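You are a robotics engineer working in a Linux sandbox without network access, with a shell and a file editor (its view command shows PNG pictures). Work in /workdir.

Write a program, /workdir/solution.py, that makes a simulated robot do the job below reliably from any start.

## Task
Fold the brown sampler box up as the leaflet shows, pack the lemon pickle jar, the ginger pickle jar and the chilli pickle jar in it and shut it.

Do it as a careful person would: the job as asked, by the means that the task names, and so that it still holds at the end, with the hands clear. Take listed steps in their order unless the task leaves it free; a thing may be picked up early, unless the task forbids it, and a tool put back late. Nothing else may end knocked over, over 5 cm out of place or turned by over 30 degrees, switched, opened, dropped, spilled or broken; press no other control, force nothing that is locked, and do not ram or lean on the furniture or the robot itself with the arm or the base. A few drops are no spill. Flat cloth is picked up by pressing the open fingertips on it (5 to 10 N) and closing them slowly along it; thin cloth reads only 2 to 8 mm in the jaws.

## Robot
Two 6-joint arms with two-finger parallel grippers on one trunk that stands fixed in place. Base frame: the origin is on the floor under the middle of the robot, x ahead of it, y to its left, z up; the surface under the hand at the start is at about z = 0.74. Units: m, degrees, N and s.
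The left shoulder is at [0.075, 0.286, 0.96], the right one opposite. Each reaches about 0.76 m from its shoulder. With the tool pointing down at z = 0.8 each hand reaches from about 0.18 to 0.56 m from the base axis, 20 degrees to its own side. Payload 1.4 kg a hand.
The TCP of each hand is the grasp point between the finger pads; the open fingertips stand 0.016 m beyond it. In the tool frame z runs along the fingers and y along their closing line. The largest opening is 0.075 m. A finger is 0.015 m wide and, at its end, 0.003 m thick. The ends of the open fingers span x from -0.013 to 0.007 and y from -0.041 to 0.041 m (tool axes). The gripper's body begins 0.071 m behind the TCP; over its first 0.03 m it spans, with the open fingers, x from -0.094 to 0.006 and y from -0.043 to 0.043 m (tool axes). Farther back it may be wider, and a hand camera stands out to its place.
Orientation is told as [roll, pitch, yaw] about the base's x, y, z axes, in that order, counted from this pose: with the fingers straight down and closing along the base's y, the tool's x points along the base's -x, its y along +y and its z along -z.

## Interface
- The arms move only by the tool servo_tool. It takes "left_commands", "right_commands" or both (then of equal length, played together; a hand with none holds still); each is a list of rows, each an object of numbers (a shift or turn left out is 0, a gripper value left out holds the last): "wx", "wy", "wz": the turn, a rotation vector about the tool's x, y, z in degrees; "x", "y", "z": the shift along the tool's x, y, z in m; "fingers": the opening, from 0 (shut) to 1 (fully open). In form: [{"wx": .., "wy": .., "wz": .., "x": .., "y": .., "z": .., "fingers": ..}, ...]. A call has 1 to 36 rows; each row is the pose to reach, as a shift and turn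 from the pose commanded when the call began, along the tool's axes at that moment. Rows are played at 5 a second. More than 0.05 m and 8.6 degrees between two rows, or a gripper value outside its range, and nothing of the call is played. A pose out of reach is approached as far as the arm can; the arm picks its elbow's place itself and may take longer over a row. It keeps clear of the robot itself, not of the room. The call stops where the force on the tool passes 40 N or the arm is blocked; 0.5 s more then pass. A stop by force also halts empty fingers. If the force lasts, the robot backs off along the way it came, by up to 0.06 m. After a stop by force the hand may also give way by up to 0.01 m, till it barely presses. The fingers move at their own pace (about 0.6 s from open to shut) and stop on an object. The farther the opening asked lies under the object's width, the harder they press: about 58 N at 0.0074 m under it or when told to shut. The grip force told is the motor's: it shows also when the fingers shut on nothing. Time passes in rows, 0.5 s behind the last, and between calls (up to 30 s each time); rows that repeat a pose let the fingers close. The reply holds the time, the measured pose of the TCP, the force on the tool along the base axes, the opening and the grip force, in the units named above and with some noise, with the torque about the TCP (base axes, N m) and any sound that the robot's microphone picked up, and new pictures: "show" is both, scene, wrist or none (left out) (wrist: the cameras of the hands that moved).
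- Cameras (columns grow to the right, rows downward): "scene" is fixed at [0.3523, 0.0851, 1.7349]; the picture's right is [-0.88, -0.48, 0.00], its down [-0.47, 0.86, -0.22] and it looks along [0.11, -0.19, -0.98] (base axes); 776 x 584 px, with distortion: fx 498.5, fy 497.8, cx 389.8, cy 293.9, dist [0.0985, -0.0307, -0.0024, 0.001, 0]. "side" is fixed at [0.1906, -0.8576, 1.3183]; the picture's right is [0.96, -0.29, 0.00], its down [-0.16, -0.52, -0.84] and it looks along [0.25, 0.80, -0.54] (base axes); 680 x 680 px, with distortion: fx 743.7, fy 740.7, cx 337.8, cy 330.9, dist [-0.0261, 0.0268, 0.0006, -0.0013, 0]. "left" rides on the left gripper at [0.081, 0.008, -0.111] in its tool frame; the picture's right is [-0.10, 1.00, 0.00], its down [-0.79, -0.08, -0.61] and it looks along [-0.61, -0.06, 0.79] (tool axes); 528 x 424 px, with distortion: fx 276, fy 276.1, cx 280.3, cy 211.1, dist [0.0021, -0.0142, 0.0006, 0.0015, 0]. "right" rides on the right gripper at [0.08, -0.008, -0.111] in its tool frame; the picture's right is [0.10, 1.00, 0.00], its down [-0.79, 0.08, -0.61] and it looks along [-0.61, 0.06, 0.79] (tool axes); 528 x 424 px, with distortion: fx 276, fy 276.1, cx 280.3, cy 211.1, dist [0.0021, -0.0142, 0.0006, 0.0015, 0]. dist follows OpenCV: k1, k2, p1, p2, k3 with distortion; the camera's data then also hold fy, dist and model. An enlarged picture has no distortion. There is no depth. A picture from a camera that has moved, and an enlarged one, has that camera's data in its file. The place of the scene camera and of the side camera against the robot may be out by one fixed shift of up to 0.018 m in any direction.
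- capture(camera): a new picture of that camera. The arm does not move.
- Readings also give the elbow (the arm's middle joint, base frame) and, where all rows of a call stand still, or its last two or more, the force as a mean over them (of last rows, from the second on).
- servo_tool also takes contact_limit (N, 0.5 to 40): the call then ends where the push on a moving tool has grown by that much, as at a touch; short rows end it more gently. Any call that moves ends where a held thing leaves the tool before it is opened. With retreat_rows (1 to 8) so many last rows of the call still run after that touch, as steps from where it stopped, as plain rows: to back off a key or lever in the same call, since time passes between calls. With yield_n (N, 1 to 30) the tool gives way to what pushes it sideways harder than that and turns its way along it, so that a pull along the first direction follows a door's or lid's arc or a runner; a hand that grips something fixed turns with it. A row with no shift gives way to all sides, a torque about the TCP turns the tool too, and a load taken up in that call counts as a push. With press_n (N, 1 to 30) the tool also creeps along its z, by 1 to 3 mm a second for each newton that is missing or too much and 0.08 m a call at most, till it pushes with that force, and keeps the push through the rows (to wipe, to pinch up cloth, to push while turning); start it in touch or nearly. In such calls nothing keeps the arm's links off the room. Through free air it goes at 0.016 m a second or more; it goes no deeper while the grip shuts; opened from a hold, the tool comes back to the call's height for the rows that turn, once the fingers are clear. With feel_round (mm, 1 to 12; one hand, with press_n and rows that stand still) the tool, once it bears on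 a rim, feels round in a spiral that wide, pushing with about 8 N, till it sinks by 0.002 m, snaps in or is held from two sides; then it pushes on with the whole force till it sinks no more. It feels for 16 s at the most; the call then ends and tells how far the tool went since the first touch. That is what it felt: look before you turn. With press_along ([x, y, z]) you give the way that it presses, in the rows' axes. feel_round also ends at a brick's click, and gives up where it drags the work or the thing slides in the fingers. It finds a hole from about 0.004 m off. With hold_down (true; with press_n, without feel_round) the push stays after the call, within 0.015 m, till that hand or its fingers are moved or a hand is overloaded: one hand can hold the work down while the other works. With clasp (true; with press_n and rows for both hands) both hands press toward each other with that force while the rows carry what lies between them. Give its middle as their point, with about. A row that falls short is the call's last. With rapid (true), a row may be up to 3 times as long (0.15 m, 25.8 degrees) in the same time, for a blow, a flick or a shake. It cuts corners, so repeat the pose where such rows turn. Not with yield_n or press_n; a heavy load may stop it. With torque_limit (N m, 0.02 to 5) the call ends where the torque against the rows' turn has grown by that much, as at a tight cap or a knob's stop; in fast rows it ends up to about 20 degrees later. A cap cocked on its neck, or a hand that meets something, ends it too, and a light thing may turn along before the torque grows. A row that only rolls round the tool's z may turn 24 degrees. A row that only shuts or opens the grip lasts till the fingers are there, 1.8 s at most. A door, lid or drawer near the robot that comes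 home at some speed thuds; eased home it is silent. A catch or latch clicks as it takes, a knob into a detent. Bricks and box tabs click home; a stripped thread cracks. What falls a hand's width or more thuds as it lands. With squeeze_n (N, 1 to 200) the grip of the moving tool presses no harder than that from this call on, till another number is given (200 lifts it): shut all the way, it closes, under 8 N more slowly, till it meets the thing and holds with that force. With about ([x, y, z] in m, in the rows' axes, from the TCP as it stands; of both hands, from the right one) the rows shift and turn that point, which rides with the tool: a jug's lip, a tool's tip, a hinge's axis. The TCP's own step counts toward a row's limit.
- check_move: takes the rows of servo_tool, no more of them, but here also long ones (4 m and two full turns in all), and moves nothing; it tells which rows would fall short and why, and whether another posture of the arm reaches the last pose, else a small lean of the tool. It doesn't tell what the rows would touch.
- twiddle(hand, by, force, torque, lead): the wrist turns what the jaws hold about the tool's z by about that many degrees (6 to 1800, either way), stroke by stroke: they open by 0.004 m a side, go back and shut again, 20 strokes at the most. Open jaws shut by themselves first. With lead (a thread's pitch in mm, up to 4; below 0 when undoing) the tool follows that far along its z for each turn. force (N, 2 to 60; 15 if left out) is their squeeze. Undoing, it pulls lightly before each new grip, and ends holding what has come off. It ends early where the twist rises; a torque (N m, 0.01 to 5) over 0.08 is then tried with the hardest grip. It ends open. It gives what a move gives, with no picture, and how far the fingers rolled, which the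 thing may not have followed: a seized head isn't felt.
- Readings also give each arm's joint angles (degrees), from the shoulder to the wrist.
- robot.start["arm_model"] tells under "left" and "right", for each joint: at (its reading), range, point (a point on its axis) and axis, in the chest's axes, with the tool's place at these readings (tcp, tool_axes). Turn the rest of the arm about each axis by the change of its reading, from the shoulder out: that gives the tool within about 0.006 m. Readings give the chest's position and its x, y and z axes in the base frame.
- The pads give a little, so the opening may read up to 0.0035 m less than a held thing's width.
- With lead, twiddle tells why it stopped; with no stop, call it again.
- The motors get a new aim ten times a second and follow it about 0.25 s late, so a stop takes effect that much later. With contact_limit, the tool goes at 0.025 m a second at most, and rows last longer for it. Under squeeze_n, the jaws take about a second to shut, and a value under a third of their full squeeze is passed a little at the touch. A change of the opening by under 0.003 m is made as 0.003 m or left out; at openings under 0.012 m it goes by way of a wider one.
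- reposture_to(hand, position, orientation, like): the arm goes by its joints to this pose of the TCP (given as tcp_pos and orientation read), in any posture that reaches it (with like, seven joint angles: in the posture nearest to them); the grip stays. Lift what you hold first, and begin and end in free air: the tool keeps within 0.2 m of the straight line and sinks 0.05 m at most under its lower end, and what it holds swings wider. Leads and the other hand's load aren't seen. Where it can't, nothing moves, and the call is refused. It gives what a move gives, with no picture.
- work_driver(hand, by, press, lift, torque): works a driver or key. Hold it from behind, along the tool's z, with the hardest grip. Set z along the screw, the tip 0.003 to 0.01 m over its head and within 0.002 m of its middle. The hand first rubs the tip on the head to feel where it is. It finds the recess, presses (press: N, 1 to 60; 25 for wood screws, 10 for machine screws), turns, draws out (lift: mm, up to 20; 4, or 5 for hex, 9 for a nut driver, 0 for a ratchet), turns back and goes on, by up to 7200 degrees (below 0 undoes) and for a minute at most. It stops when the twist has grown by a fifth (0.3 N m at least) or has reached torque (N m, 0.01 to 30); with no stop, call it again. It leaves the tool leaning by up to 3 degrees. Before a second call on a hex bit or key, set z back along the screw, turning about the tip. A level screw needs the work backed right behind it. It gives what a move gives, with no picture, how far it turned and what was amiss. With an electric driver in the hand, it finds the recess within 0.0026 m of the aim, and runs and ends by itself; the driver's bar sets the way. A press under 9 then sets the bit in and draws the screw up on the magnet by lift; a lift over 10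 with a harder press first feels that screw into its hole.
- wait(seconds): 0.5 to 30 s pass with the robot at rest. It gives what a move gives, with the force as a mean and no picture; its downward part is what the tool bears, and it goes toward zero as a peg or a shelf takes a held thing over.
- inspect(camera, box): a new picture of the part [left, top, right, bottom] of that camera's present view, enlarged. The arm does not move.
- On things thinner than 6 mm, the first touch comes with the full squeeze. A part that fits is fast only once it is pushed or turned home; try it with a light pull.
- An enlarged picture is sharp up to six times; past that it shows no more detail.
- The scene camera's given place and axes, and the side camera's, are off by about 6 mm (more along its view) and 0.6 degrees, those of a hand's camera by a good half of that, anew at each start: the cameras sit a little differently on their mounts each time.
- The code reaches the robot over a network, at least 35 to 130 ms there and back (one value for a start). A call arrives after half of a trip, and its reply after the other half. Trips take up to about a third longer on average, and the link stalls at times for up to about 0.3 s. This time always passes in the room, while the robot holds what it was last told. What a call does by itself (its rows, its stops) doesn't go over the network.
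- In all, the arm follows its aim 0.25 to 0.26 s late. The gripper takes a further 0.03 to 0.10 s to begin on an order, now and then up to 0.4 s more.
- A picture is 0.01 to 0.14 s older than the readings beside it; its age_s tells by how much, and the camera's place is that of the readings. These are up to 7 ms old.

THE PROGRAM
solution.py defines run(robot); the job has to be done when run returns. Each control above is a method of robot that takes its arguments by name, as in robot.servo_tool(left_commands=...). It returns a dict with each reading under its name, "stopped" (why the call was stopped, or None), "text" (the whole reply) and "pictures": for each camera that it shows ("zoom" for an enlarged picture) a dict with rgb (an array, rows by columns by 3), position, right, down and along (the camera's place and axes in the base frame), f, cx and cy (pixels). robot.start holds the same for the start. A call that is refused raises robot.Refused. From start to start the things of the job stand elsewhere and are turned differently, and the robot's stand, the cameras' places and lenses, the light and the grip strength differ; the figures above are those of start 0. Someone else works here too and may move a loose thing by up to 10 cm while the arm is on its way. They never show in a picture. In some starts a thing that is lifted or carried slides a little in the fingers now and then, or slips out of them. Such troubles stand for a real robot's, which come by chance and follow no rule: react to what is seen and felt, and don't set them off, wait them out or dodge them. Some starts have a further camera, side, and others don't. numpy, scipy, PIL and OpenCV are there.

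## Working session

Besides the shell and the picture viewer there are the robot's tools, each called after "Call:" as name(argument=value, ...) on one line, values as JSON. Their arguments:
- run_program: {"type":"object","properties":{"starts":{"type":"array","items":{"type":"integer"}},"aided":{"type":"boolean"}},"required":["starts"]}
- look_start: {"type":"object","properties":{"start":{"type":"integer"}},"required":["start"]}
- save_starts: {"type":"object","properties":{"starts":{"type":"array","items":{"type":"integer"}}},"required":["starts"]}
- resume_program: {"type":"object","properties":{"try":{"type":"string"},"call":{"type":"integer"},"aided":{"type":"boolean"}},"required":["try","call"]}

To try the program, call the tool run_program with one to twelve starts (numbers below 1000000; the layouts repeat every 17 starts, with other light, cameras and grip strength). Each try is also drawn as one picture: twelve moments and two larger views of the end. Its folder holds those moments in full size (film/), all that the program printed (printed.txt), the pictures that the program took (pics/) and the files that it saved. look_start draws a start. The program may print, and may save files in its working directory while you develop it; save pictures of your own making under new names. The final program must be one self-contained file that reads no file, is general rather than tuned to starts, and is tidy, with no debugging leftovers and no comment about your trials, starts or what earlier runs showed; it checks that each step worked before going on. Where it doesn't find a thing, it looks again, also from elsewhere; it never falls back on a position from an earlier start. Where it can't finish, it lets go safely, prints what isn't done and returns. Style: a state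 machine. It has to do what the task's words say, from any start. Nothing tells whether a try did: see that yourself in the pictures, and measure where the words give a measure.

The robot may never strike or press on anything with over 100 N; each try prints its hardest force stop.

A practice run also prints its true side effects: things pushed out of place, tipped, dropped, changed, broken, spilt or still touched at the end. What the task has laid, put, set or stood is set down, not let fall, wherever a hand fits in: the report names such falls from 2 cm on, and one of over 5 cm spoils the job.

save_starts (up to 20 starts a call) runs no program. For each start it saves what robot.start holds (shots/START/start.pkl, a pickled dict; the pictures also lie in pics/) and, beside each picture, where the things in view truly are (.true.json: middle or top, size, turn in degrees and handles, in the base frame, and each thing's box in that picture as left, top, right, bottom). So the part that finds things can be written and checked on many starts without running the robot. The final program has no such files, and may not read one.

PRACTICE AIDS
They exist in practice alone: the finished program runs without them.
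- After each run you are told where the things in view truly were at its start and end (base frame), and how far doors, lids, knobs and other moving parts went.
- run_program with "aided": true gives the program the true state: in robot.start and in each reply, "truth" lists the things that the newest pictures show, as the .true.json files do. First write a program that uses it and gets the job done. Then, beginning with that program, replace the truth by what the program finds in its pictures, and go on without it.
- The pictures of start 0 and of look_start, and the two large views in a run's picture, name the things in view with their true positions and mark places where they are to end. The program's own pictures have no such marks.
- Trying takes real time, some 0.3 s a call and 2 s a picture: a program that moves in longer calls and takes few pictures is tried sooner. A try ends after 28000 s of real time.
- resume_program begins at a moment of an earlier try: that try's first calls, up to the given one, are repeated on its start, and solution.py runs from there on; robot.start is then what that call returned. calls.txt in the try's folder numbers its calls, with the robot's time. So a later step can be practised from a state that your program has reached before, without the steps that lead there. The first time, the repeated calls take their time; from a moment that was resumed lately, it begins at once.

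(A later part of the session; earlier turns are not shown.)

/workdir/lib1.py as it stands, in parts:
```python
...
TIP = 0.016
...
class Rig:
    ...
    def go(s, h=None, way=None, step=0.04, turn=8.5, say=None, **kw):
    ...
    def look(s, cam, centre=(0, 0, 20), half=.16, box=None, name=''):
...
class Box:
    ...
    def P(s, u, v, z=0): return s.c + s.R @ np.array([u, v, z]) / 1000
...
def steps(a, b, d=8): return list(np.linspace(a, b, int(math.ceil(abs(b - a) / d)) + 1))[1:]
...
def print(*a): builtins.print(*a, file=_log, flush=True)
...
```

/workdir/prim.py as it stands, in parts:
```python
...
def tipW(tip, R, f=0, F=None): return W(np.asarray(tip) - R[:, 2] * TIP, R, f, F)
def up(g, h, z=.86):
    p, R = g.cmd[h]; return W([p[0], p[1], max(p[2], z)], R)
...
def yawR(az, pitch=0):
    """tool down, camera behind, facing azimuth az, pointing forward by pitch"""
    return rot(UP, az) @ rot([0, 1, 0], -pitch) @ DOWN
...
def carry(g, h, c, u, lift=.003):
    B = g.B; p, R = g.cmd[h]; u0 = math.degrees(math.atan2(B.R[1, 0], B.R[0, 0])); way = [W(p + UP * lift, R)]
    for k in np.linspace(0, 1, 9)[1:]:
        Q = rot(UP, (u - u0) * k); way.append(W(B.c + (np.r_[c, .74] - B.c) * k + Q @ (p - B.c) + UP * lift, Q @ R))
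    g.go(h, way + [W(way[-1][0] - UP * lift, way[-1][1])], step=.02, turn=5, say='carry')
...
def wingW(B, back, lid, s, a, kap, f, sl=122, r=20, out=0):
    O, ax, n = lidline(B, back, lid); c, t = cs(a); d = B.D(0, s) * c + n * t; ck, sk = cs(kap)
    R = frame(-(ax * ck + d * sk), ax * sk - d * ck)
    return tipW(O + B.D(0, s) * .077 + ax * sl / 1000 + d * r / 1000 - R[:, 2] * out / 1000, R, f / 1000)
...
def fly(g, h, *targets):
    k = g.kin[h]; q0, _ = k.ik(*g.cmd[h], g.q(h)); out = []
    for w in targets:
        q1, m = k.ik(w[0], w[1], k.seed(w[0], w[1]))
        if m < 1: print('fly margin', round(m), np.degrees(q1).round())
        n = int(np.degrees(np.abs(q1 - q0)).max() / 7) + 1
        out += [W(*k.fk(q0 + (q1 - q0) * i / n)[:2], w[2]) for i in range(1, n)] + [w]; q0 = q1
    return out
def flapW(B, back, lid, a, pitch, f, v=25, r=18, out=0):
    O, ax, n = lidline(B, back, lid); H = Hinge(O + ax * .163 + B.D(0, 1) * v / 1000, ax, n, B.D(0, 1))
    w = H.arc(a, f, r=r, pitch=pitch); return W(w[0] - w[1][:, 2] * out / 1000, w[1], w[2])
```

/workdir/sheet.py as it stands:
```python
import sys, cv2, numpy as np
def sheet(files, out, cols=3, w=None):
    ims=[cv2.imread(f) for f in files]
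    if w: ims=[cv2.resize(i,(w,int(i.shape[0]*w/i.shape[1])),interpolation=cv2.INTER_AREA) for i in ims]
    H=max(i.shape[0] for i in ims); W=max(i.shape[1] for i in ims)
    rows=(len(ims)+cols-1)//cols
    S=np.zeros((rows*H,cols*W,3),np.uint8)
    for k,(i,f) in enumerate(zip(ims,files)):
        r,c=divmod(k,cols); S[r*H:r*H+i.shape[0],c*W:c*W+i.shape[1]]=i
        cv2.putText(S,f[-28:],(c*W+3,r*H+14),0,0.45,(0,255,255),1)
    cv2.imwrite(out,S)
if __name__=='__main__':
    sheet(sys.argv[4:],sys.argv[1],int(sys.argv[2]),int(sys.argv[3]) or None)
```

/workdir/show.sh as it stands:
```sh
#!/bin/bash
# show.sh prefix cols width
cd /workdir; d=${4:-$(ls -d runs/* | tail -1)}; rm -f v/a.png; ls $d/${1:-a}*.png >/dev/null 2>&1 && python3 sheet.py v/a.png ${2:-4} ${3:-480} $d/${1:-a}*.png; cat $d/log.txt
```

```bash
cd /workdir && cat > e16.py <<'EOF'
def main(robot):
    g=Rig(robot,0); B=g.B; h='right'
    sv=lambda n='': g.look('side',(-120,0,90),half=.22,name=n)
    def pose(b): bk=44-.15*(97-b); return bk,b-bk
    for s in (1,-1):
        def w(b,a,f,out=0,kap=0): return wingW(B,*pose(b),s,a,kap,f,out=out)
        b0=97 if s==1 else 90
        def ws(b,f,out): 
            x=w(b,0,f,out); R=w(70,0,f)[1]; return tipW(x[0]+x[1][:,2]*TIP,R,f/1000)
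        g.go(h,fly(g,h,up(g,h,.98),ws(b0-4,60,65))+[ws(b0-4,60,0)],say='by'); sv()
        g.go(h,[ws(b,60-(b0-b)*1.5,0) for b in steps(b0-4,70,5)]+[w(70,0,0)]*2,say='pinch'); g.look(h)
        g.go(h,[w(70,a,0) for a in steps(0,125)],say='bent'); sv()
        g.go(h,[w(70,a,0) for a in steps(125,70)]+[w(70,70,16)]*2+[w(70,70,25,60)],say='off'); sv()
    g.go(h,fly(g,h,tipW(B.P(-220,0,250),yawR(0,20))))
    carry(g,'left',(.40,-.04),78,lift=.001); sv(); B=g.B
    b0=g.ang['lid']+g.ang['back wall']; print(b0)
    def fl(b,e,f,out=0,pitch=25): return flapW(B,*pose(b),e-b,pitch,f,out=out)
    g.go(h,fly(g,h,fl(b0,b0-15,60,45))+[fl(b0,b0-15,60)],say='by'); sv()
    g.go(h,[fl(70,70,10),fl(70,70,0),fl(70,70,0)],say='pinch'); g.look(h)
    path=list(zip(np.linspace(70,28,12),np.linspace(70,160,12)))
    g.go(h,[fl(b,e,0) for b,e in path],say='bent'); sv()
    g.go(h,[fl(b,e,0) for b,e in zip(np.linspace(28,45,6),np.linspace(160,120,6))]+[fl(45,120,20)]*2+[fl(45,120,30,60)],say='off'); sv()
EOF
cat lib1.py prim.py e16.py > solution.py; tail -5 runs/052_start0/calls.txt
```

```text
227 401.2 s inspect
228 403.9 s servo_tool
229 404.0 s inspect
230 404.2 s inspect
231 407.8 s servo_tool
```

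Call:
resume_program(try="052_start0", call=228, aided=true)

```text
start 0: the program ran to its end; ended at 453 s after 28 calls; force stops 0; side effects: sampler front is still touched; sampler inner is still touched; picture: runs/053_start0/film.png
truly, at the start (base frame, m): brown sampler box middle [0.341, -0.12, 0.741], turned 148.0 degrees; lemon pickle jar middle [0.472, 0.058, 0.76], turned 74.0 degrees; brown sampler box inside top [0.34, -0.122, 0.743], turned 148.0 degrees; ginger pickle jar middle [0.641, -0.131, 0.76], turned -167.0 degrees; chilli pickle jar middle [0.616, 0.123, 0.76], turned -70.0 degrees; brown sampler box back wall middle [0.282, -0.215, 0.741], turned to -0.0 degrees (shut 90.0, open 0.0); brown sampler box left back ear middle [0.372, -0.27, 0.741], turned to 0.0 degrees (shut 90.0, open 0.0); brown sampler box left side middle [0.431, -0.176, 0.741], turned to 0.0 degrees (shut 90.0, open 0.0); brown sampler box lid middle [0.226, -0.305, 0.741], turned to 0.0 degrees (shut 90.0, open 0.0); brown sampler box right back ear middle [0.192, -0.158, 0.741], turned to 0.0 degrees (shut 90.0, open 0.0); brown sampler box left lid wing middle [0.306, -0.358, 0.741], turned to 0.0 degrees (shut 90.0, open 0.0); brown sampler box right front ear middle [0.31, 0.031, 0.741], turned to -0.0 degrees (shut 90.0, open 0.0); brown sampler box right side middle [0.25, -0.064, 0.741], turned to 0.0 degrees (shut 90.0, open 0.0); brown sampler box front wall middle [0.399, -0.026, 0.741], turned to -0.0 degrees (shut 90.0, open 0.0); brown sampler box left front ear middle [0.49, -0.081, 0.741], turned to -0.0 degrees (shut 90.0, open 0.0); brown sampler box right lid wing middle [0.143, -0.257, 0.741], turned to 0.0 degrees (shut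 90.0, open 0.0)
truly, at the end (base frame, m): brown sampler box middle [0.401, -0.038, 0.743], turned 169.0 degrees; lemon pickle jar middle [0.521, 0.19, 0.76], turned 89.0 degrees; brown sampler box inside top [0.4, -0.04, 0.744], turned 169.0 degrees; ginger pickle jar middle [0.641, -0.131, 0.76], turned -167.0 degrees; chilli pickle jar middle [0.616, 0.123, 0.76], turned -70.0 degrees; brown sampler box inner wall middle [0.417, 0.04, 0.768], turned to 98.6 degrees (shut 90.0, open 0.0); brown sampler box front wall middle [0.418, 0.047, 0.767], turned to 89.6 degrees (shut 90.0, open 0.0); brown sampler box right front ear middle [0.367, 0.054, 0.767], turned to 89.6 degrees (shut 90.0, open 0.0); brown sampler box wall top middle [0.418, 0.043, 0.792], turned to 82.0 degrees (shut 90.0, open 0.0); brown sampler box left front ear middle [0.469, 0.033, 0.767], turned to 89.6 degrees (shut 90.0, open 0.0); brown sampler box lid flap middle [0.354, -0.277, 0.903], turned to -1.3 degrees (shut 90.0, open 0.0); brown sampler box right side middle [0.321, -0.022, 0.768], turned to 91.1 degrees (shut 90.0, open 0.0); brown sampler box right lid wing middle [0.284, -0.189, 0.836], turned to 62.1 degrees (shut 90.0, open 0.0); brown sampler box left side middle [0.481, -0.054, 0.766], turned to 88.9 degrees (shut 90.0, open 0.0); brown sampler box lid middle [0.365, -0.217, 0.822], turned to 37.0 degrees (shut 90.0, open 0.0); brown sampler box right back ear middle [0.332, -0.109, 0.767], turned to 91.5 degrees (shut 90.0, open 0.0)
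truly, parts that move: brown sampler box back wall turns from 90 (shut) to 0 (open) degrees: -0 at the start, -1.8 to 90.5 on the way, 30.9 at the end; brown sampler box left back ear turns from 90 (shut) to 0 (open) degrees: 0 at the start, 0 to 101.7 on the way, 93.9 at the end; brown sampler box left side turns from 90 (shut) to 0 (open) degrees: 0 at the start, 0 to 89 on the way, 88.9 at the end; brown sampler box lid turns from 90 (shut) to 0 (open) degrees: 0 at the start, -0.8 to 115.9 on the way, 37 at the end; brown sampler box right back ear turns from 90 (shut) to 0 (open) degrees: 0 at the start, 0 to 91.7 on the way, 91.5 at the end; brown sampler box left lid wing turns from 90 (shut) to 0 (open) degrees: 0 at the start, 0 to 1.3 on the way, 1 at the end; brown sampler box right front ear turns from 90 (shut) to 0 (open) degrees: -0 at the start, -0 to 89.9 on the way, 89.6 at the end; brown sampler box right side turns from 90 (shut) to 0 (open) degrees: 0 at the start, 0 to 91.3 on the way, 91.1 at the end
```

```bash
cd /workdir && ./show.sh a 7 270
```

```text
resumed 0.0006 /workdir/runs/052_start0/rec.pkl
by      t411.4 r tip(-116 98 158) z(0.35 0.00 -0.94) F(0 1 2) T(-0.0 0.0 0.0) w60.1 g0
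  >> 0  Lside=89 Rbe=92 Rfe=90 Rside=91 back=43 front=90 inner=98 lid=54 top=82 box 419 -24 745 63 1
pinch   t414.2 r tip(-162 99 149) z(0.35 -0.01 -0.94) F(-1 1 0) T(-0.0 -0.0 0.0) w2.0 g58
  >> 1  Lbe=94 Rwing=2 lid=42
bent    t418.2 r tip(-152 70 153) z(0.33 0.00 -0.94) F(3 -0 0) T(-0.4 0.0 0.5) w2.0 g58
  >> 2  Lfe=90 Rwing=122 flap=-12 lid=40
off     t421.4 r tip(-167 87 210) z(0.34 -0.01 -0.94) F(-0 1 -2) T(-0.0 -0.1 0.0) w25.1 g0
  >> 3  Rwing=62 flap=-1 box 418 -23 743 62 1
by      t427.3 r tip(-131 -98 158) z(0.34 -0.00 -0.94) F(0 -1 3) T(0.0 0.0 0.1) w60.1 g0
  >> 4  Lwing=1
pinch   t429.9 r tip(-165 -98 148) z(0.35 0.00 -0.94) F(1 -1 -0) T(0.0 -0.0 0.0) w0.0 g41
  >> 5  
bent    t433.9 r tip(-150 -66 153) z(0.34 0.00 -0.94) F(2 -2 1) T(0.0 0.0 0.0) w0.0 g41
  >> 6  
off     t437.4 r tip(-168 -85 209) z(0.34 -0.00 -0.94) F(0 0 -1) T(-0.0 -0.0 -0.0) w25.1 g0
  >> 7  
carry   t442.4 l tip(53 52 16) z(0.06 -0.17 -0.98) F(-0 -2 -2) T(0.1 -0.1 -0.0) w8.6 g58
  >> 8   box 400 -39 743 79 1
83.5
by      t444.5 r tip(-147 25 214) z(0.34 -0.42 -0.84) F(0 -1 2) T(0.0 0.0 0.0) w60.1 g0
  >> 9  
pinch   t446.1 r tip(-184 24 204) z(0.31 -0.43 -0.85) F(0 -2 1) T(-0.0 0.0 -0.0) w0.0 g44
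  >> 10  
bent    t449.3 r tip(-253 26 112) z(-0.85 -0.43 -0.31) F(-3 0 2) T(0.0 -0.0 -0.0) w0.0 g44
  >> 11  lid=29
off     t452.4 r tip(-206 52 207) z(-0.45 -0.42 -0.79) F(-0 -1 -2) T(0.0 0.0 0.0) w30.0 g0
  >> 12  lid=37
```

View /workdir/v/a.png

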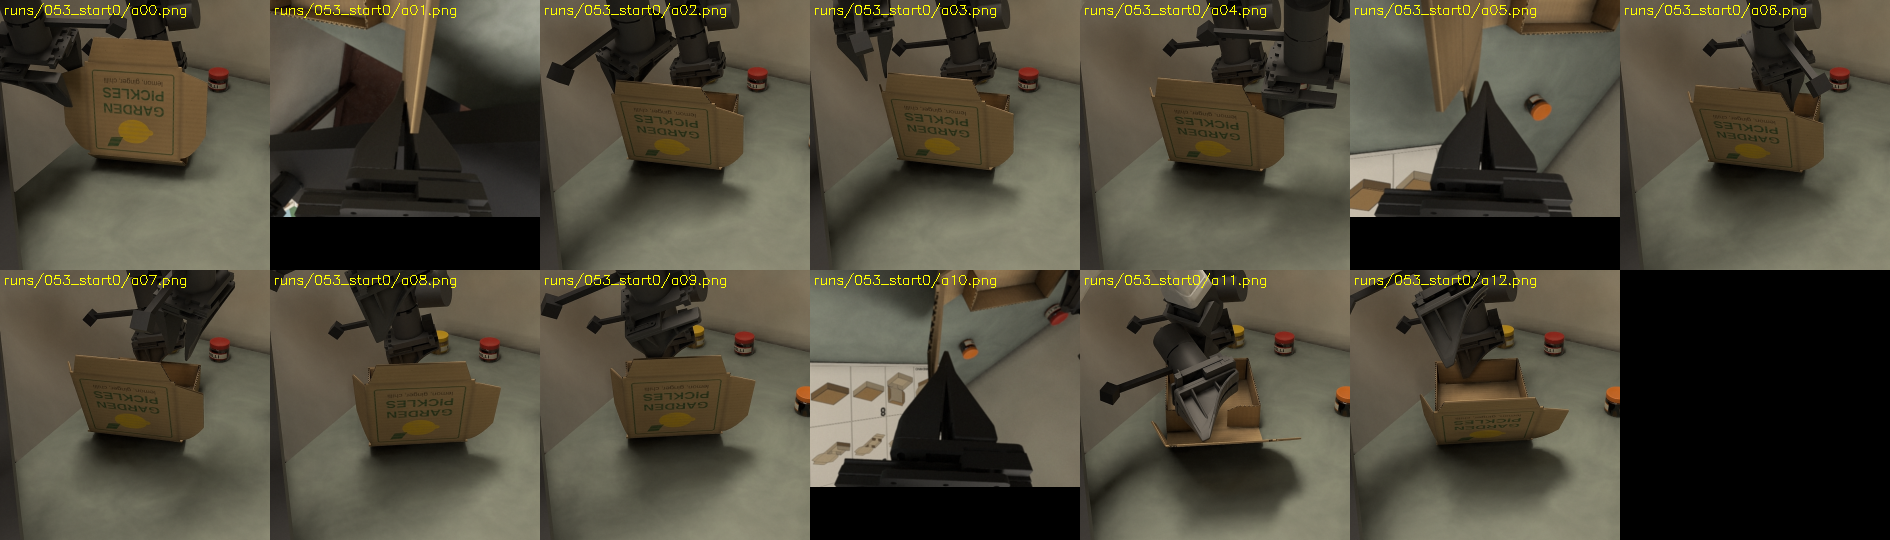

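```bash
cd /workdir; ls runs | tail -5
```

```text
049_start0
050_start0
051_start0
052_start0
053_start0
```

```bash
cd /workdir; cat lib1.py; cat prim.py
```

```text
import math, pickle
import numpy as np, cv2
from scipy.spatial.transform import Rotation as Rot
np.set_printoptions(precision=4, suppress=True, linewidth=160)
DOWN = np.diag([-1.0, 1.0, -1.0])
HANDS = ('left', 'right')
def unit(v):
    v = np.asarray(v, float); return v / np.linalg.norm(v)
def rot(axis, deg):
    return Rot.from_rotvec(unit(axis) * math.radians(deg)).as_matrix()
def rpy(r, p, y):
    return Rot.from_euler('xyz', [r, p, y], degrees=True).as_matrix() @ DOWN
def to_rpy(R):
    return Rot.from_matrix(R @ DOWN).as_euler('xyz', degrees=True)
def rvec(R):
    return np.degrees(Rot.from_matrix(R).as_rotvec())

class Kin:
    """Forward and inverse kinematics of one arm, from the robot's own arm model."""
    USED = [0, 1, 3, 4, 5, 6]
    def __init__(s, model, chest):
        s.q0 = np.radians(np.array(model['at'])[s.USED])
        s.lim = np.radians(np.array(model['range'])[s.USED])
        s.pt = np.array(model['point'])[s.USED] + chest
        s.ax = np.array([unit(model['axis'][i]) for i in s.USED])
        s.tcp = np.array(model['tcp']) + chest
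        U, _, V = np.linalg.svd(np.array(model['tool_axes']).T)
        s.R0 = U @ V
        s.K = [np.array([[0, -a[2], a[1]], [a[2], 0, -a[0]], [-a[1], a[0], 0]]) for a in s.ax]
    def fk(s, q):
        R = np.eye(3); t = np.zeros(3); pts = []; axs = []
        for i in range(6):
            pts.append(R @ s.pt[i] + t); axs.append(R @ s.ax[i])
            d = q[i] - s.q0[i]; K = s.K[i]
            Q = np.eye(3) + math.sin(d) * K + (1 - math.cos(d)) * (K @ K)
            t = t + R @ (s.pt[i] - Q @ s.pt[i]); R = R @ Q
        return R @ s.tcp + t, R @ s.R0, np.array(pts), np.array(axs)
    def jac(s, q):
        p, R, pts, axs = s.fk(q)
        return p, R, np.vstack([np.cross(axs, p - pts).T, axs.T])
    def seed(s, p, R):
        best = None
        for j6 in (0, -1.3, 1.3):
            w = p - R[:, 2] * .15 - s.pt[0]; q = np.array([math.atan2(w[1], w[0]), .6, 1.7, .5, 1.57, j6]); q[0] *= np.sign(s.ax[0][2])
            q, m = s.ik(p, R, q)
            if best is None or m > best[1]: best = q, m
            if m > 0: break
        return best[0]
    def ik(s, p, R, q=None):
        q = np.array(s.q0 if q is None else q, float)
        for _ in range(60):
            p1, R1, J = s.jac(q)
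            e = np.r_[p - p1, 0.2 * Rot.from_matrix(R @ R1.T).as_rotvec()]
            if np.linalg.norm(e) < 1e-4: break
            J[3:] *= 0.2
            dq = np.linalg.solve(J.T @ J + 1e-4 * np.eye(6), J.T @ e)
            q += dq * min(1, 0.4 / np.abs(dq).max()); q[2] = max(q[2], 0.01)
        q = (q + math.pi) % (2 * math.pi) - math.pi
        margin = np.degrees(np.minimum(q - s.lim[:, 0], s.lim[:, 1] - q))
        return q, (margin.min() if np.linalg.norm(e) < 1e-3 else -99)

STIFF = np.array([250, 400, 350, 11, 12, 10.0])
TIP = 0.016
class Short(Exception): pass
def W(p=None, R=None, f=None, F=None, at=None): return (p, R, f, F, at)
class Rig:
    def __init__(s, robot, start):
        import glob
        s.robot = robot; s.last = robot.start; s.rec = []; s.allow = False; s.k = 0
        s.shot = pickle.load(open('/workdir/shots/%d/start.pkl' % start, 'rb')); s.cams = s.shot['pictures']
        s.kin = {h: Kin(s.shot['arm_model'][h], np.array([0, 0, .96])) for h in HANDS}
        s.cmd = {h: s.meas(h) for h in HANDS}
        if s.last['time'] > .5:
            best = None
            for f in sorted(glob.glob('/workdir/runs/*_start%d/rec.pkl' % start)):
                for cmd, l in pickle.load(open(f, 'rb')):
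                    d = abs(l['time'] - s.last['time']) * .005 + sum(np.linalg.norm(np.array(l[h + '_tcp_pos']) - s.last[h + '_tcp_pos']) for h in HANDS)
                    if best is None or d <= best[0]: best = (d, cmd, f)
            s.cmd = dict(best[1]); print('resumed', round(best[0], 4), best[2])
        s.see(robot.capture(camera='scene')['truth'])
    def see(s, truth):
        s.truth = truth
        if any(t['name'] == 'brown sampler box' for t in truth): s.B = Box(truth)
        s.ang = {**getattr(s, 'ang', {}), **{t['name'][18:]: t['now'] for t in truth if 'now' in t}}
    def meas(s, h): return np.array(s.last[h + '_tcp_pos']), rpy(*s.last[h + '_orientation'])
    def q(s, h): return np.radians(np.array(s.last[h + '_joint angles'])[Kin.USED])
    def force(s, h): return np.array(s.last[h + '_ft_force'])
    def torque(s, h): return np.array(s.last[h + '_torque'])
    def width(s, h): return s.last[h + '_width']
    def grip(s, h): return s.last[h + '_grip_force']
    def loaded(s, h, p, R, F, at):
        k = s.kin[h]; q, _ = k.ik(p, R, s.q(h)); p0, R0, J = k.jac(q)
        at = p + R[:, 2] * TIP if at is None else at
        p1, R1 = k.fk(q + J.T @ np.r_[F, np.cross(at - p, F)] / STIFF)[:2]
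        return p + p1 - p0, R1 @ R0.T @ R
    def dense(s, h, way, step, turn):
        p0, R0 = s.cmd[h]; out = []
        for p1, R1, f, F, at in way:
            p1 = p0 if p1 is None else np.asarray(p1, float); R1 = R0 if R1 is None else R1
            if F is not None: p1, R1 = s.loaded(h, p1, R1, np.asarray(F, float), at)
            rv = Rot.from_matrix(R0.T @ R1).as_rotvec()
            n = max(1, math.ceil(np.linalg.norm(p1 - p0) / step - 1e-6), math.ceil(math.degrees(np.linalg.norm(rv)) / turn - 1e-6))
            for k in range(1, n + 1):
                out.append((p0 + (p1 - p0) * k / n, R0 @ Rot.from_rotvec(rv * k / n).as_matrix(), f))
            p0, R0 = p1, R1
        return out
    def go(s, h=None, way=None, step=0.04, turn=8.5, say=None, **kw):
        if h: kw[h] = way
        ways = {h: s.dense(h, kw.pop(h), step, turn) for h in HANDS if h in kw}
        n = max(len(w) for w in ways.values())
        for h in ways: ways[h] += [ways[h][-1]] * (n - len(ways[h]))
        for a in range(0, n, 36):
            args = dict(kw)
            for h, w in ways.items():
                p0, R0 = s.cmd[h]; rows = []
                for p, R, f in w[a:a + 36]:
                    row = dict(zip(('x', 'y', 'z', 'wx', 'wy', 'wz'), map(float, [*(R0.T @ (p - p0)), *rvec(R0.T @ R)])))
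                    if f is not None: row['fingers'] = float(min(1, max(0, f / .075)))
                    rows.append(row)
                args[h + '_commands'] = rows
            s.last = s.robot.servo_tool(**args)
            odd = [l for l in s.last['text'].split('\n') if not l.startswith(('left_', 'right_', 'chest', 'time', 'left joints', 'right joints', 'stops so far'))]
            bad = s.last['stopped'] or 'out of reach' in s.last['text']; soft = 'held thing left' in s.last['text']
            for h, w in ways.items():
                s.cmd[h] = s.meas(h) if bad else w[a:a + 36][-1][:2]
            s.rec.append((dict(s.cmd), {k: v for k, v in s.last.items() if k != 'pictures'})); pickle.dump(s.rec, open('rec.pkl', 'wb'))
            if odd: print('   !', ' | '.join(odd).replace('out of reach, approached as far as the arm can','OOR').replace('; the commanded pose is now the measured one','').replace(' (the readings are from after the stop)','')[:230])
            if soft:
                k = int(s.last['text'].split('stopped in row ')[1].split()[0]); return s.go(say=say, **kw, **{h: [W(p, R, f) for p, R, f in w[min(a + k, n - 1):]] for h, w in ways.items()})
            if bad and not s.allow:
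                for h in ways: s.tell(h, say or '')
                raise Short()
            if bad: break
        if say is not None:
            for h in ways: s.tell(h, say)
        return s.last
    def tell(s, h, say=''):
        p, R = s.meas(h); B = s.B; r = lambda x, n=0: ' '.join(('%%.%df' % n) % v for v in x)
        print('%-7s t%.1f %s tip(%s) z(%s) F(%s) T(%s) w%.1f g%.0f' % (say, s.last['time'], h[0], r(B.L(p + R[:, 2] * TIP)), r(B.R.T @ R[:, 2], 2), r(B.R.T @ s.force(h)), r(B.R.T @ s.torque(h), 1), s.width(h) * 1000, s.grip(h)))
    def look(s, cam, centre=(0, 0, 20), half=.16, box=None, name=''):
        if cam in HANDS: box = box or (70, 50, 490, 386)
        else:
            c = s.cams[cam]; X = s.B.P(*centre); uv = project(c, X); r = half * c['f'] / ((X - c['position']) @ c['along'])
            H, Wd = c['rgb'].shape[:2]; rx = r * Wd / H
            box = [max(0, uv[0] - rx), max(0, uv[1] - r), min(Wd, uv[0] + rx), min(H, uv[1] + r)]
        out = s.robot.inspect(camera=cam, box=[int(b) for b in box]); p = out['pictures']['zoom']; s.see(out['truth'])
        cv2.imwrite('a%02d.png' % s.k, p['rgb'][:, :, ::-1]); print('  >>', s.k, name, angles(out['truth'])); s.k += 1
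        return p
    def squeeze(s, h, n, tries=5):
        for i in range(tries):
            w0 = s.width(h); s.go(h, [W(f=0)], squeeze_n=n)
            if s.grip(h) > .75 * n and abs(s.width(h) - w0) < .002 or s.width(h) < .001: break
        s.tell(h, 'squeeze')
class Box:
    def __init__(s, truth):
        T = {t['name']: t for t in truth}; b = T['brown sampler box']
        s.c = np.array([*b['centre'][:2], 0.74]); s.R = rot([0, 0, 1], b['yaw'] - 90)
    def P(s, u, v, z=0): return s.c + s.R @ np.array([u, v, z]) / 1000
    def D(s, u, v, z=0): return s.R @ unit([u, v, z])
    def L(s, p): return s.R.T @ (p - s.c) * 1000
def frame(z, x):
    z = unit(z); x = unit(np.asarray(x, float) - z * (z @ x)); return np.stack([x, np.cross(z, x), z], 1)
UP = np.array([0, 0, 1.0])
class Hinge:
    """O on the crease, o outward, n inside normal, cam = side of the camera along the crease."""
    def __init__(s, O, o, n, cam): s.O, s.o, s.n, s.x = O, o, n, cam
    def dir(s, e): return s.o * math.cos(math.radians(e)) + s.n * math.sin(math.radians(e))
    def R(s, e, pitch=0):
        c, t = math.cos(math.radians(pitch)), math.sin(math.radians(pitch))
        return frame(-s.dir(e) * c - s.x * t, s.x)
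    def pt(s, a, b=0): return s.O + (s.o * a + s.n * b) / 1000
    def inner(s, tip, e, w, f=None, F=None, pitch=0, at=None):
        R = s.R(e, pitch); mid = tip + s.dir(e - 90) * w / 2000
        return W(mid - R[:, 2] * TIP, R, (w if f is None else f) / 1000, F, mid if at == 'mid' else tip)
    def arc(s, e, f, r=22, pitch=0, F=None, side=0):
        R = s.R(e, pitch); return W(s.O + s.dir(e) * r / 1000 + s.dir(e + 90) * side / 1000 - R[:, 2] * TIP, R, f / 1000, F)
def steps(a, b, d=8): return list(np.linspace(a, b, int(math.ceil(abs(b - a) / d)) + 1))[1:]
def project(p, X):
    d = X - p['position']; z = d @ p['along']; x = d @ p['right'] / z; y = d @ p['down'] / z
    if 'dist' in p:
        k1, k2, p1, p2, k3 = p['dist']; r = x * x + y * y; f = 1 + k1 * r + k2 * r * r + k3 * r ** 3
        x, y = x * f + 2 * p1 * x * y + p2 * (r + 2 * x * x), y * f + p1 * (r + 2 * y * y) + 2 * p2 * x * y
    return np.stack([p['f'] * x + p['cx'], p.get('fy', p['f']) * y + p['cy']], -1)

_seen = {}
def angles(truth):
    out = {t['name'][18:].replace('left ', 'L').replace('right ', 'R').replace('front ear','fe').replace('back ear','be').replace('lid wing','wing').replace(' wall','').replace('wall ','').replace('lid flap','flap'): t['now'] for t in truth if 'now' in t}
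    txt = ' '.join('%s=%.0f' % (k, v) for k, v in sorted(out.items()) if abs(v - _seen.get(k, 0)) > 1)
    _seen.update({k: v for k, v in out.items() if abs(v - _seen.get(k, 0)) > 1})
    for t in truth:
        if t['name'] == 'brown sampler box':
            b = np.r_[np.array(t['centre']) * 1000, t['yaw'] - 90, t['tilt']]
            if np.abs(b - _seen.get('box', 0)).max() > 1.5: txt += ' box ' + ' '.join('%.0f' % x for x in b); _seen['box'] = b
    return txt
import builtins
_log = open('log.txt', 'w')
def print(*a): builtins.print(*a, file=_log, flush=True)
def run(robot):
    try: main(robot)
    except Short: print('MOVE FELL SHORT')
def tips(g, h, H):
    p, R = g.meas(h); y = R[:, 1] * np.sign(R[:, 1] @ H.o); m = p + R[:, 2] * TIP
    return m - y * g.width(h) / 2, m + y * g.width(h) / 2
def claw(g, h, H, L, top=145, P=28, S=24, stages=5, e=87.0, look=False):
    """H.O on the card's mid plane at the crease, L = flap width"""
    w = min(75, L + 24); a0 = L + 10 - w
    g.go(h, [H.inner(H.pt(a0, 25), e, w), H.inner(H.pt(a0, 6), e, w)])
    def press(a, e, w, n=P): return H.inner(H.pt(a, 0), e, w, F=-H.n * n, at='mid')
    g.go(h, [H.inner(H.pt(a0, 1), e, w), press(a0, e, w, 10), press(a0, e, w, 20)], say='press')
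    axis = np.cross(H.o, H.n)
    for i in range(6):
        F = g.force(h) @ H.n; cp = (g.torque(h) @ axis) / max(F, 5) * 1000
        print('   cp', round(cp), round(F), e)
        if -w * .25 < cp < w * .2: break
        e += 1.0 if cp > 0 else -1.0
        g.go(h, [press(a0, e, w, 20)])
    e -= 1
    g.go(h, [press(-12, e, L + 12, P * .8), press(-5, e, L + 4, P)], say='close')
    g.squeeze(h, S)
    for stage in range(stages):
        tip = tips(g, h, H)[0]; w = g.width(h) * 1000
        if w < 8: break
        g.go(h, [H.inner(tip, x, w, 0, F=-H.n * P) for x in [e + 2] + steps(e + 2, top, 6) + [top] * 3], say='lift')
        if look: g.look(h)
        if g.width(h) * 1000 < w - 10: return False
        e = 89; back = tip - H.o * .007
        g.go(h, [H.inner(tip, top, L + 8, F=-H.n * P * .5)] * 2 + [H.inner(tip + H.n * .005, top, L + 10)] + [H.inner(back + H.n * .007, x, L + 16) for x in steps(top, e)], say='back')
        if look: g.look(h)
        g.go(h, [H.inner(back, e, L + 14, F=-H.n * P * .5), H.inner(back, e, w + 5, F=-H.n * P)]); g.squeeze(h, S)
        if look: g.look(h)
    return g.width(h) < .008
def bend(g, h, H, e, top, back, hold, pitch=0, r=15):
    g.go(h, [H.arc(e, 14, r=2), H.arc(e, 14, r=r, pitch=pitch), H.arc(e, 0, r=r, pitch=pitch), H.arc(e, 0, r=r, pitch=pitch)], squeeze_n=200, say='pinch')
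    g.go(h, [H.arc(x, 0, r=r, pitch=pitch) for x in steps(e, top)], say='bend')
    if hold: g.robot.wait(seconds=hold)
    g.look(h, name='bent')
    g.go(h, [H.arc(x, 0, r=r, pitch=pitch) for x in steps(top, back)] + [H.arc(back, 30, r=r + 5, pitch=pitch), H.arc(back, 30, r=75, pitch=pitch)], say='back'); g.look(h, name='free')
def finger_cloud():
    pts = []
    for t in np.arange(0, 72, 2.0):
        y = 2.5 + .19 * t if t < 25 else 7.3 + .47 * (t - 25)
        for x, k in ((5, 1), (-7, 1), (-7 - t / 2, .7), (-7 - t, .4)): pts += [(x, y * k, -t), (x, -y * k, -t)]
    return np.array(pts) / 1000
FINGER = finger_cloud()
def pushing(H, e, R, r, s, span, L, M, f=0):
    """finger behind the flap at angle e; contact about r mm from the crease, tip s mm along H.x; flap reaches span along H.x"""
    d, m = H.dir(e), H.dir(e + 90); P = FINGER @ R.T
    pd, pm, pa = P @ d * 1000, P @ m * 1000, P @ H.x * 1000 + s
    rt = r
    for _ in range(3):
        ok = (pa > span[0]) & (pa < span[1]) & (pd + rt < L); ok[:2] = True
        top = pm[ok].max(); wt = np.exp((pm[ok] - top) / 3); wt /= wt.sum(); rt = r - wt @ pd[ok]
    tip = H.O + (d * rt + H.x * s - m * (top + 1.5)) / 1000
    return W(tip - R[:, 2] * TIP, R, f, m * M / r * 1000 if M else None, tip + wt @ P[ok])
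def tipW(tip, R, f=0, F=None): return W(np.asarray(tip) - R[:, 2] * TIP, R, f, F)
def up(g, h, z=.86):
    p, R = g.cmd[h]; return W([p[0], p[1], max(p[2], z)], R)
def land(g, h, tip, R, f=0, n=18):
    g.go(h, [tipW(tip + UP * z / 1000, R, f) for z in (16, 12, 9, 6, 3, 0, -2)])
    for i in range(3):
        if g.force(h)[2] > 8 or g.meas(h)[0][2] - g.cmd[h][0][2] > .003: break
        g.go(h, [W(g.cmd[h][0] - UP * .002), W(g.cmd[h][0] - UP * .004)])
    p, Rm = g.meas(h); tip = np.r_[tip[:2], (p + Rm[:, 2] * TIP)[2]]
    g.go(h, [tipW(tip, R, f, F=-UP * n)], say='land'); return tip
def hold(g, h, tip, R, n=18):
    g.go(h, [up(g, h), tipW(tip + UP * .11, R), tipW(tip + UP * .02, R)]); return land(g, h, tip, R, 0, n)
def margin(g, h, way): return round(min(g.kin[h].ik(w[0], w[1], g.q(h))[1] for w in way))
def ear(g, h, t, s, R, top=140, lean=8, r=38, e0=-22):
    B = g.B; ax = B.D(0, s * math.sin(math.radians(lean)), math.cos(math.radians(lean)))
    H = Hinge(B.P(t * 83.2, s * 81.5, 1.5), B.D(t, 0), np.cross(B.D(1, 0), ax) * s, ax)
    way = [pushing(H, e, R, r, 24, (0, 48), 57, 0.1 * min(1, max(0, e) / 90)) for e in [e0] + steps(e0, top, 9)]
    print('ear margin', margin(g, h, way))
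    g.go(h, [up(g, h), W(way[0][0] + UP * .04, R, 0), way[0]], say='by ear')
    g.go(h, way + [way[-1]] * 5, say='ear'); g.look('side', name='ear bent')
    back = [pushing(H, e, R, 38, 28, (0, 48), 57, 0) for e in steps(top, 70, 15)]
    g.go(h, back + [W(back[-1][0] + UP * .06, R)], say='off')
def yawR(az, pitch=0):
    """tool down, camera behind, facing azimuth az, pointing forward by pitch"""
    return rot(UP, az) @ rot([0, 1, 0], -pitch) @ DOWN
BASE = {'left': np.array([.06, .3, 0]), 'right': np.array([.06, -.3, 0])}
def radial(h, p): d = p - BASE[h]; return math.degrees(math.atan2(d[1], d[0]))
def refresh(g): g.see(g.robot.capture(camera='scene')['truth']); return g.B
def carry(g, h, c, u, lift=.003):
    B = g.B; p, R = g.cmd[h]; u0 = math.degrees(math.atan2(B.R[1, 0], B.R[0, 0])); way = [W(p + UP * lift, R)]
    for k in np.linspace(0, 1, 9)[1:]:
        Q = rot(UP, (u - u0) * k); way.append(W(B.c + (np.r_[c, .74] - B.c) * k + Q @ (p - B.c) + UP * lift, Q @ R))
    g.go(h, way + [W(way[-1][0] - UP * lift, way[-1][1])], step=.02, turn=5, say='carry')
def off(g, h, to=None, R=None):
    p, R0 = g.cmd[h]; way = [W(p + UP * .02, R0), W([p[0], p[1], max(p[2] + .02, .85)], R0)]
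    g.go(h, way + ([tipW(to, R0 if R is None else R)] if to is not None else []))
def chain(H, a, psi, r, out=1.5):
    return H.O + (H.dir(a) * 49.1 + H.dir(a + psi / 2) * 6.9 + H.dir(a + psi) * r + H.dir(a + psi - 90) * out) / 1000
def cs(a): return math.cos(math.radians(a)), math.sin(math.radians(a))
def lidline(B, back, lid):
    """lid hinge point, direction along the lid, inside normal"""
    c, s = cs(back); O = B.P(-86.5 - 48.9 * c, 0, 1.5 + 48.9 * s); c, s = cs(back + lid)
    return O, B.D(-c, 0, s), B.D(s, 0, c)
def wingW(B, back, lid, s, a, kap, f, sl=122, r=20, out=0):
    O, ax, n = lidline(B, back, lid); c, t = cs(a); d = B.D(0, s) * c + n * t; ck, sk = cs(kap)
    R = frame(-(ax * ck + d * sk), ax * sk - d * ck)
    return tipW(O + B.D(0, s) * .077 + ax * sl / 1000 + d * r / 1000 - R[:, 2] * out / 1000, R, f / 1000)
def tilt(g, h, a):
    B = g.B; p, R = g.cmd[h]; O = B.P(88, 0, 0)
    return [W(O + Q @ (p - O), Q @ R) for Q in [rot(B.D(0, 1), x) for x in steps(0, a, 4)]]
def fly(g, h, *targets):
    k = g.kin[h]; q0, _ = k.ik(*g.cmd[h], g.q(h)); out = []
    for w in targets:
        q1, m = k.ik(w[0], w[1], k.seed(w[0], w[1]))
        if m < 1: print('fly margin', round(m), np.degrees(q1).round())
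        n = int(np.degrees(np.abs(q1 - q0)).max() / 7) + 1
        out += [W(*k.fk(q0 + (q1 - q0) * i / n)[:2], w[2]) for i in range(1, n)] + [w]; q0 = q1
    return out
def flapW(B, back, lid, a, pitch, f, v=25, r=18, out=0):
    O, ax, n = lidline(B, back, lid); H = Hinge(O + ax * .163 + B.D(0, 1) * v / 1000, ax, n, B.D(0, 1))
    w = H.arc(a, f, r=r, pitch=pitch); return W(w[0] - w[1][:, 2] * out / 1000, w[1], w[2])
```

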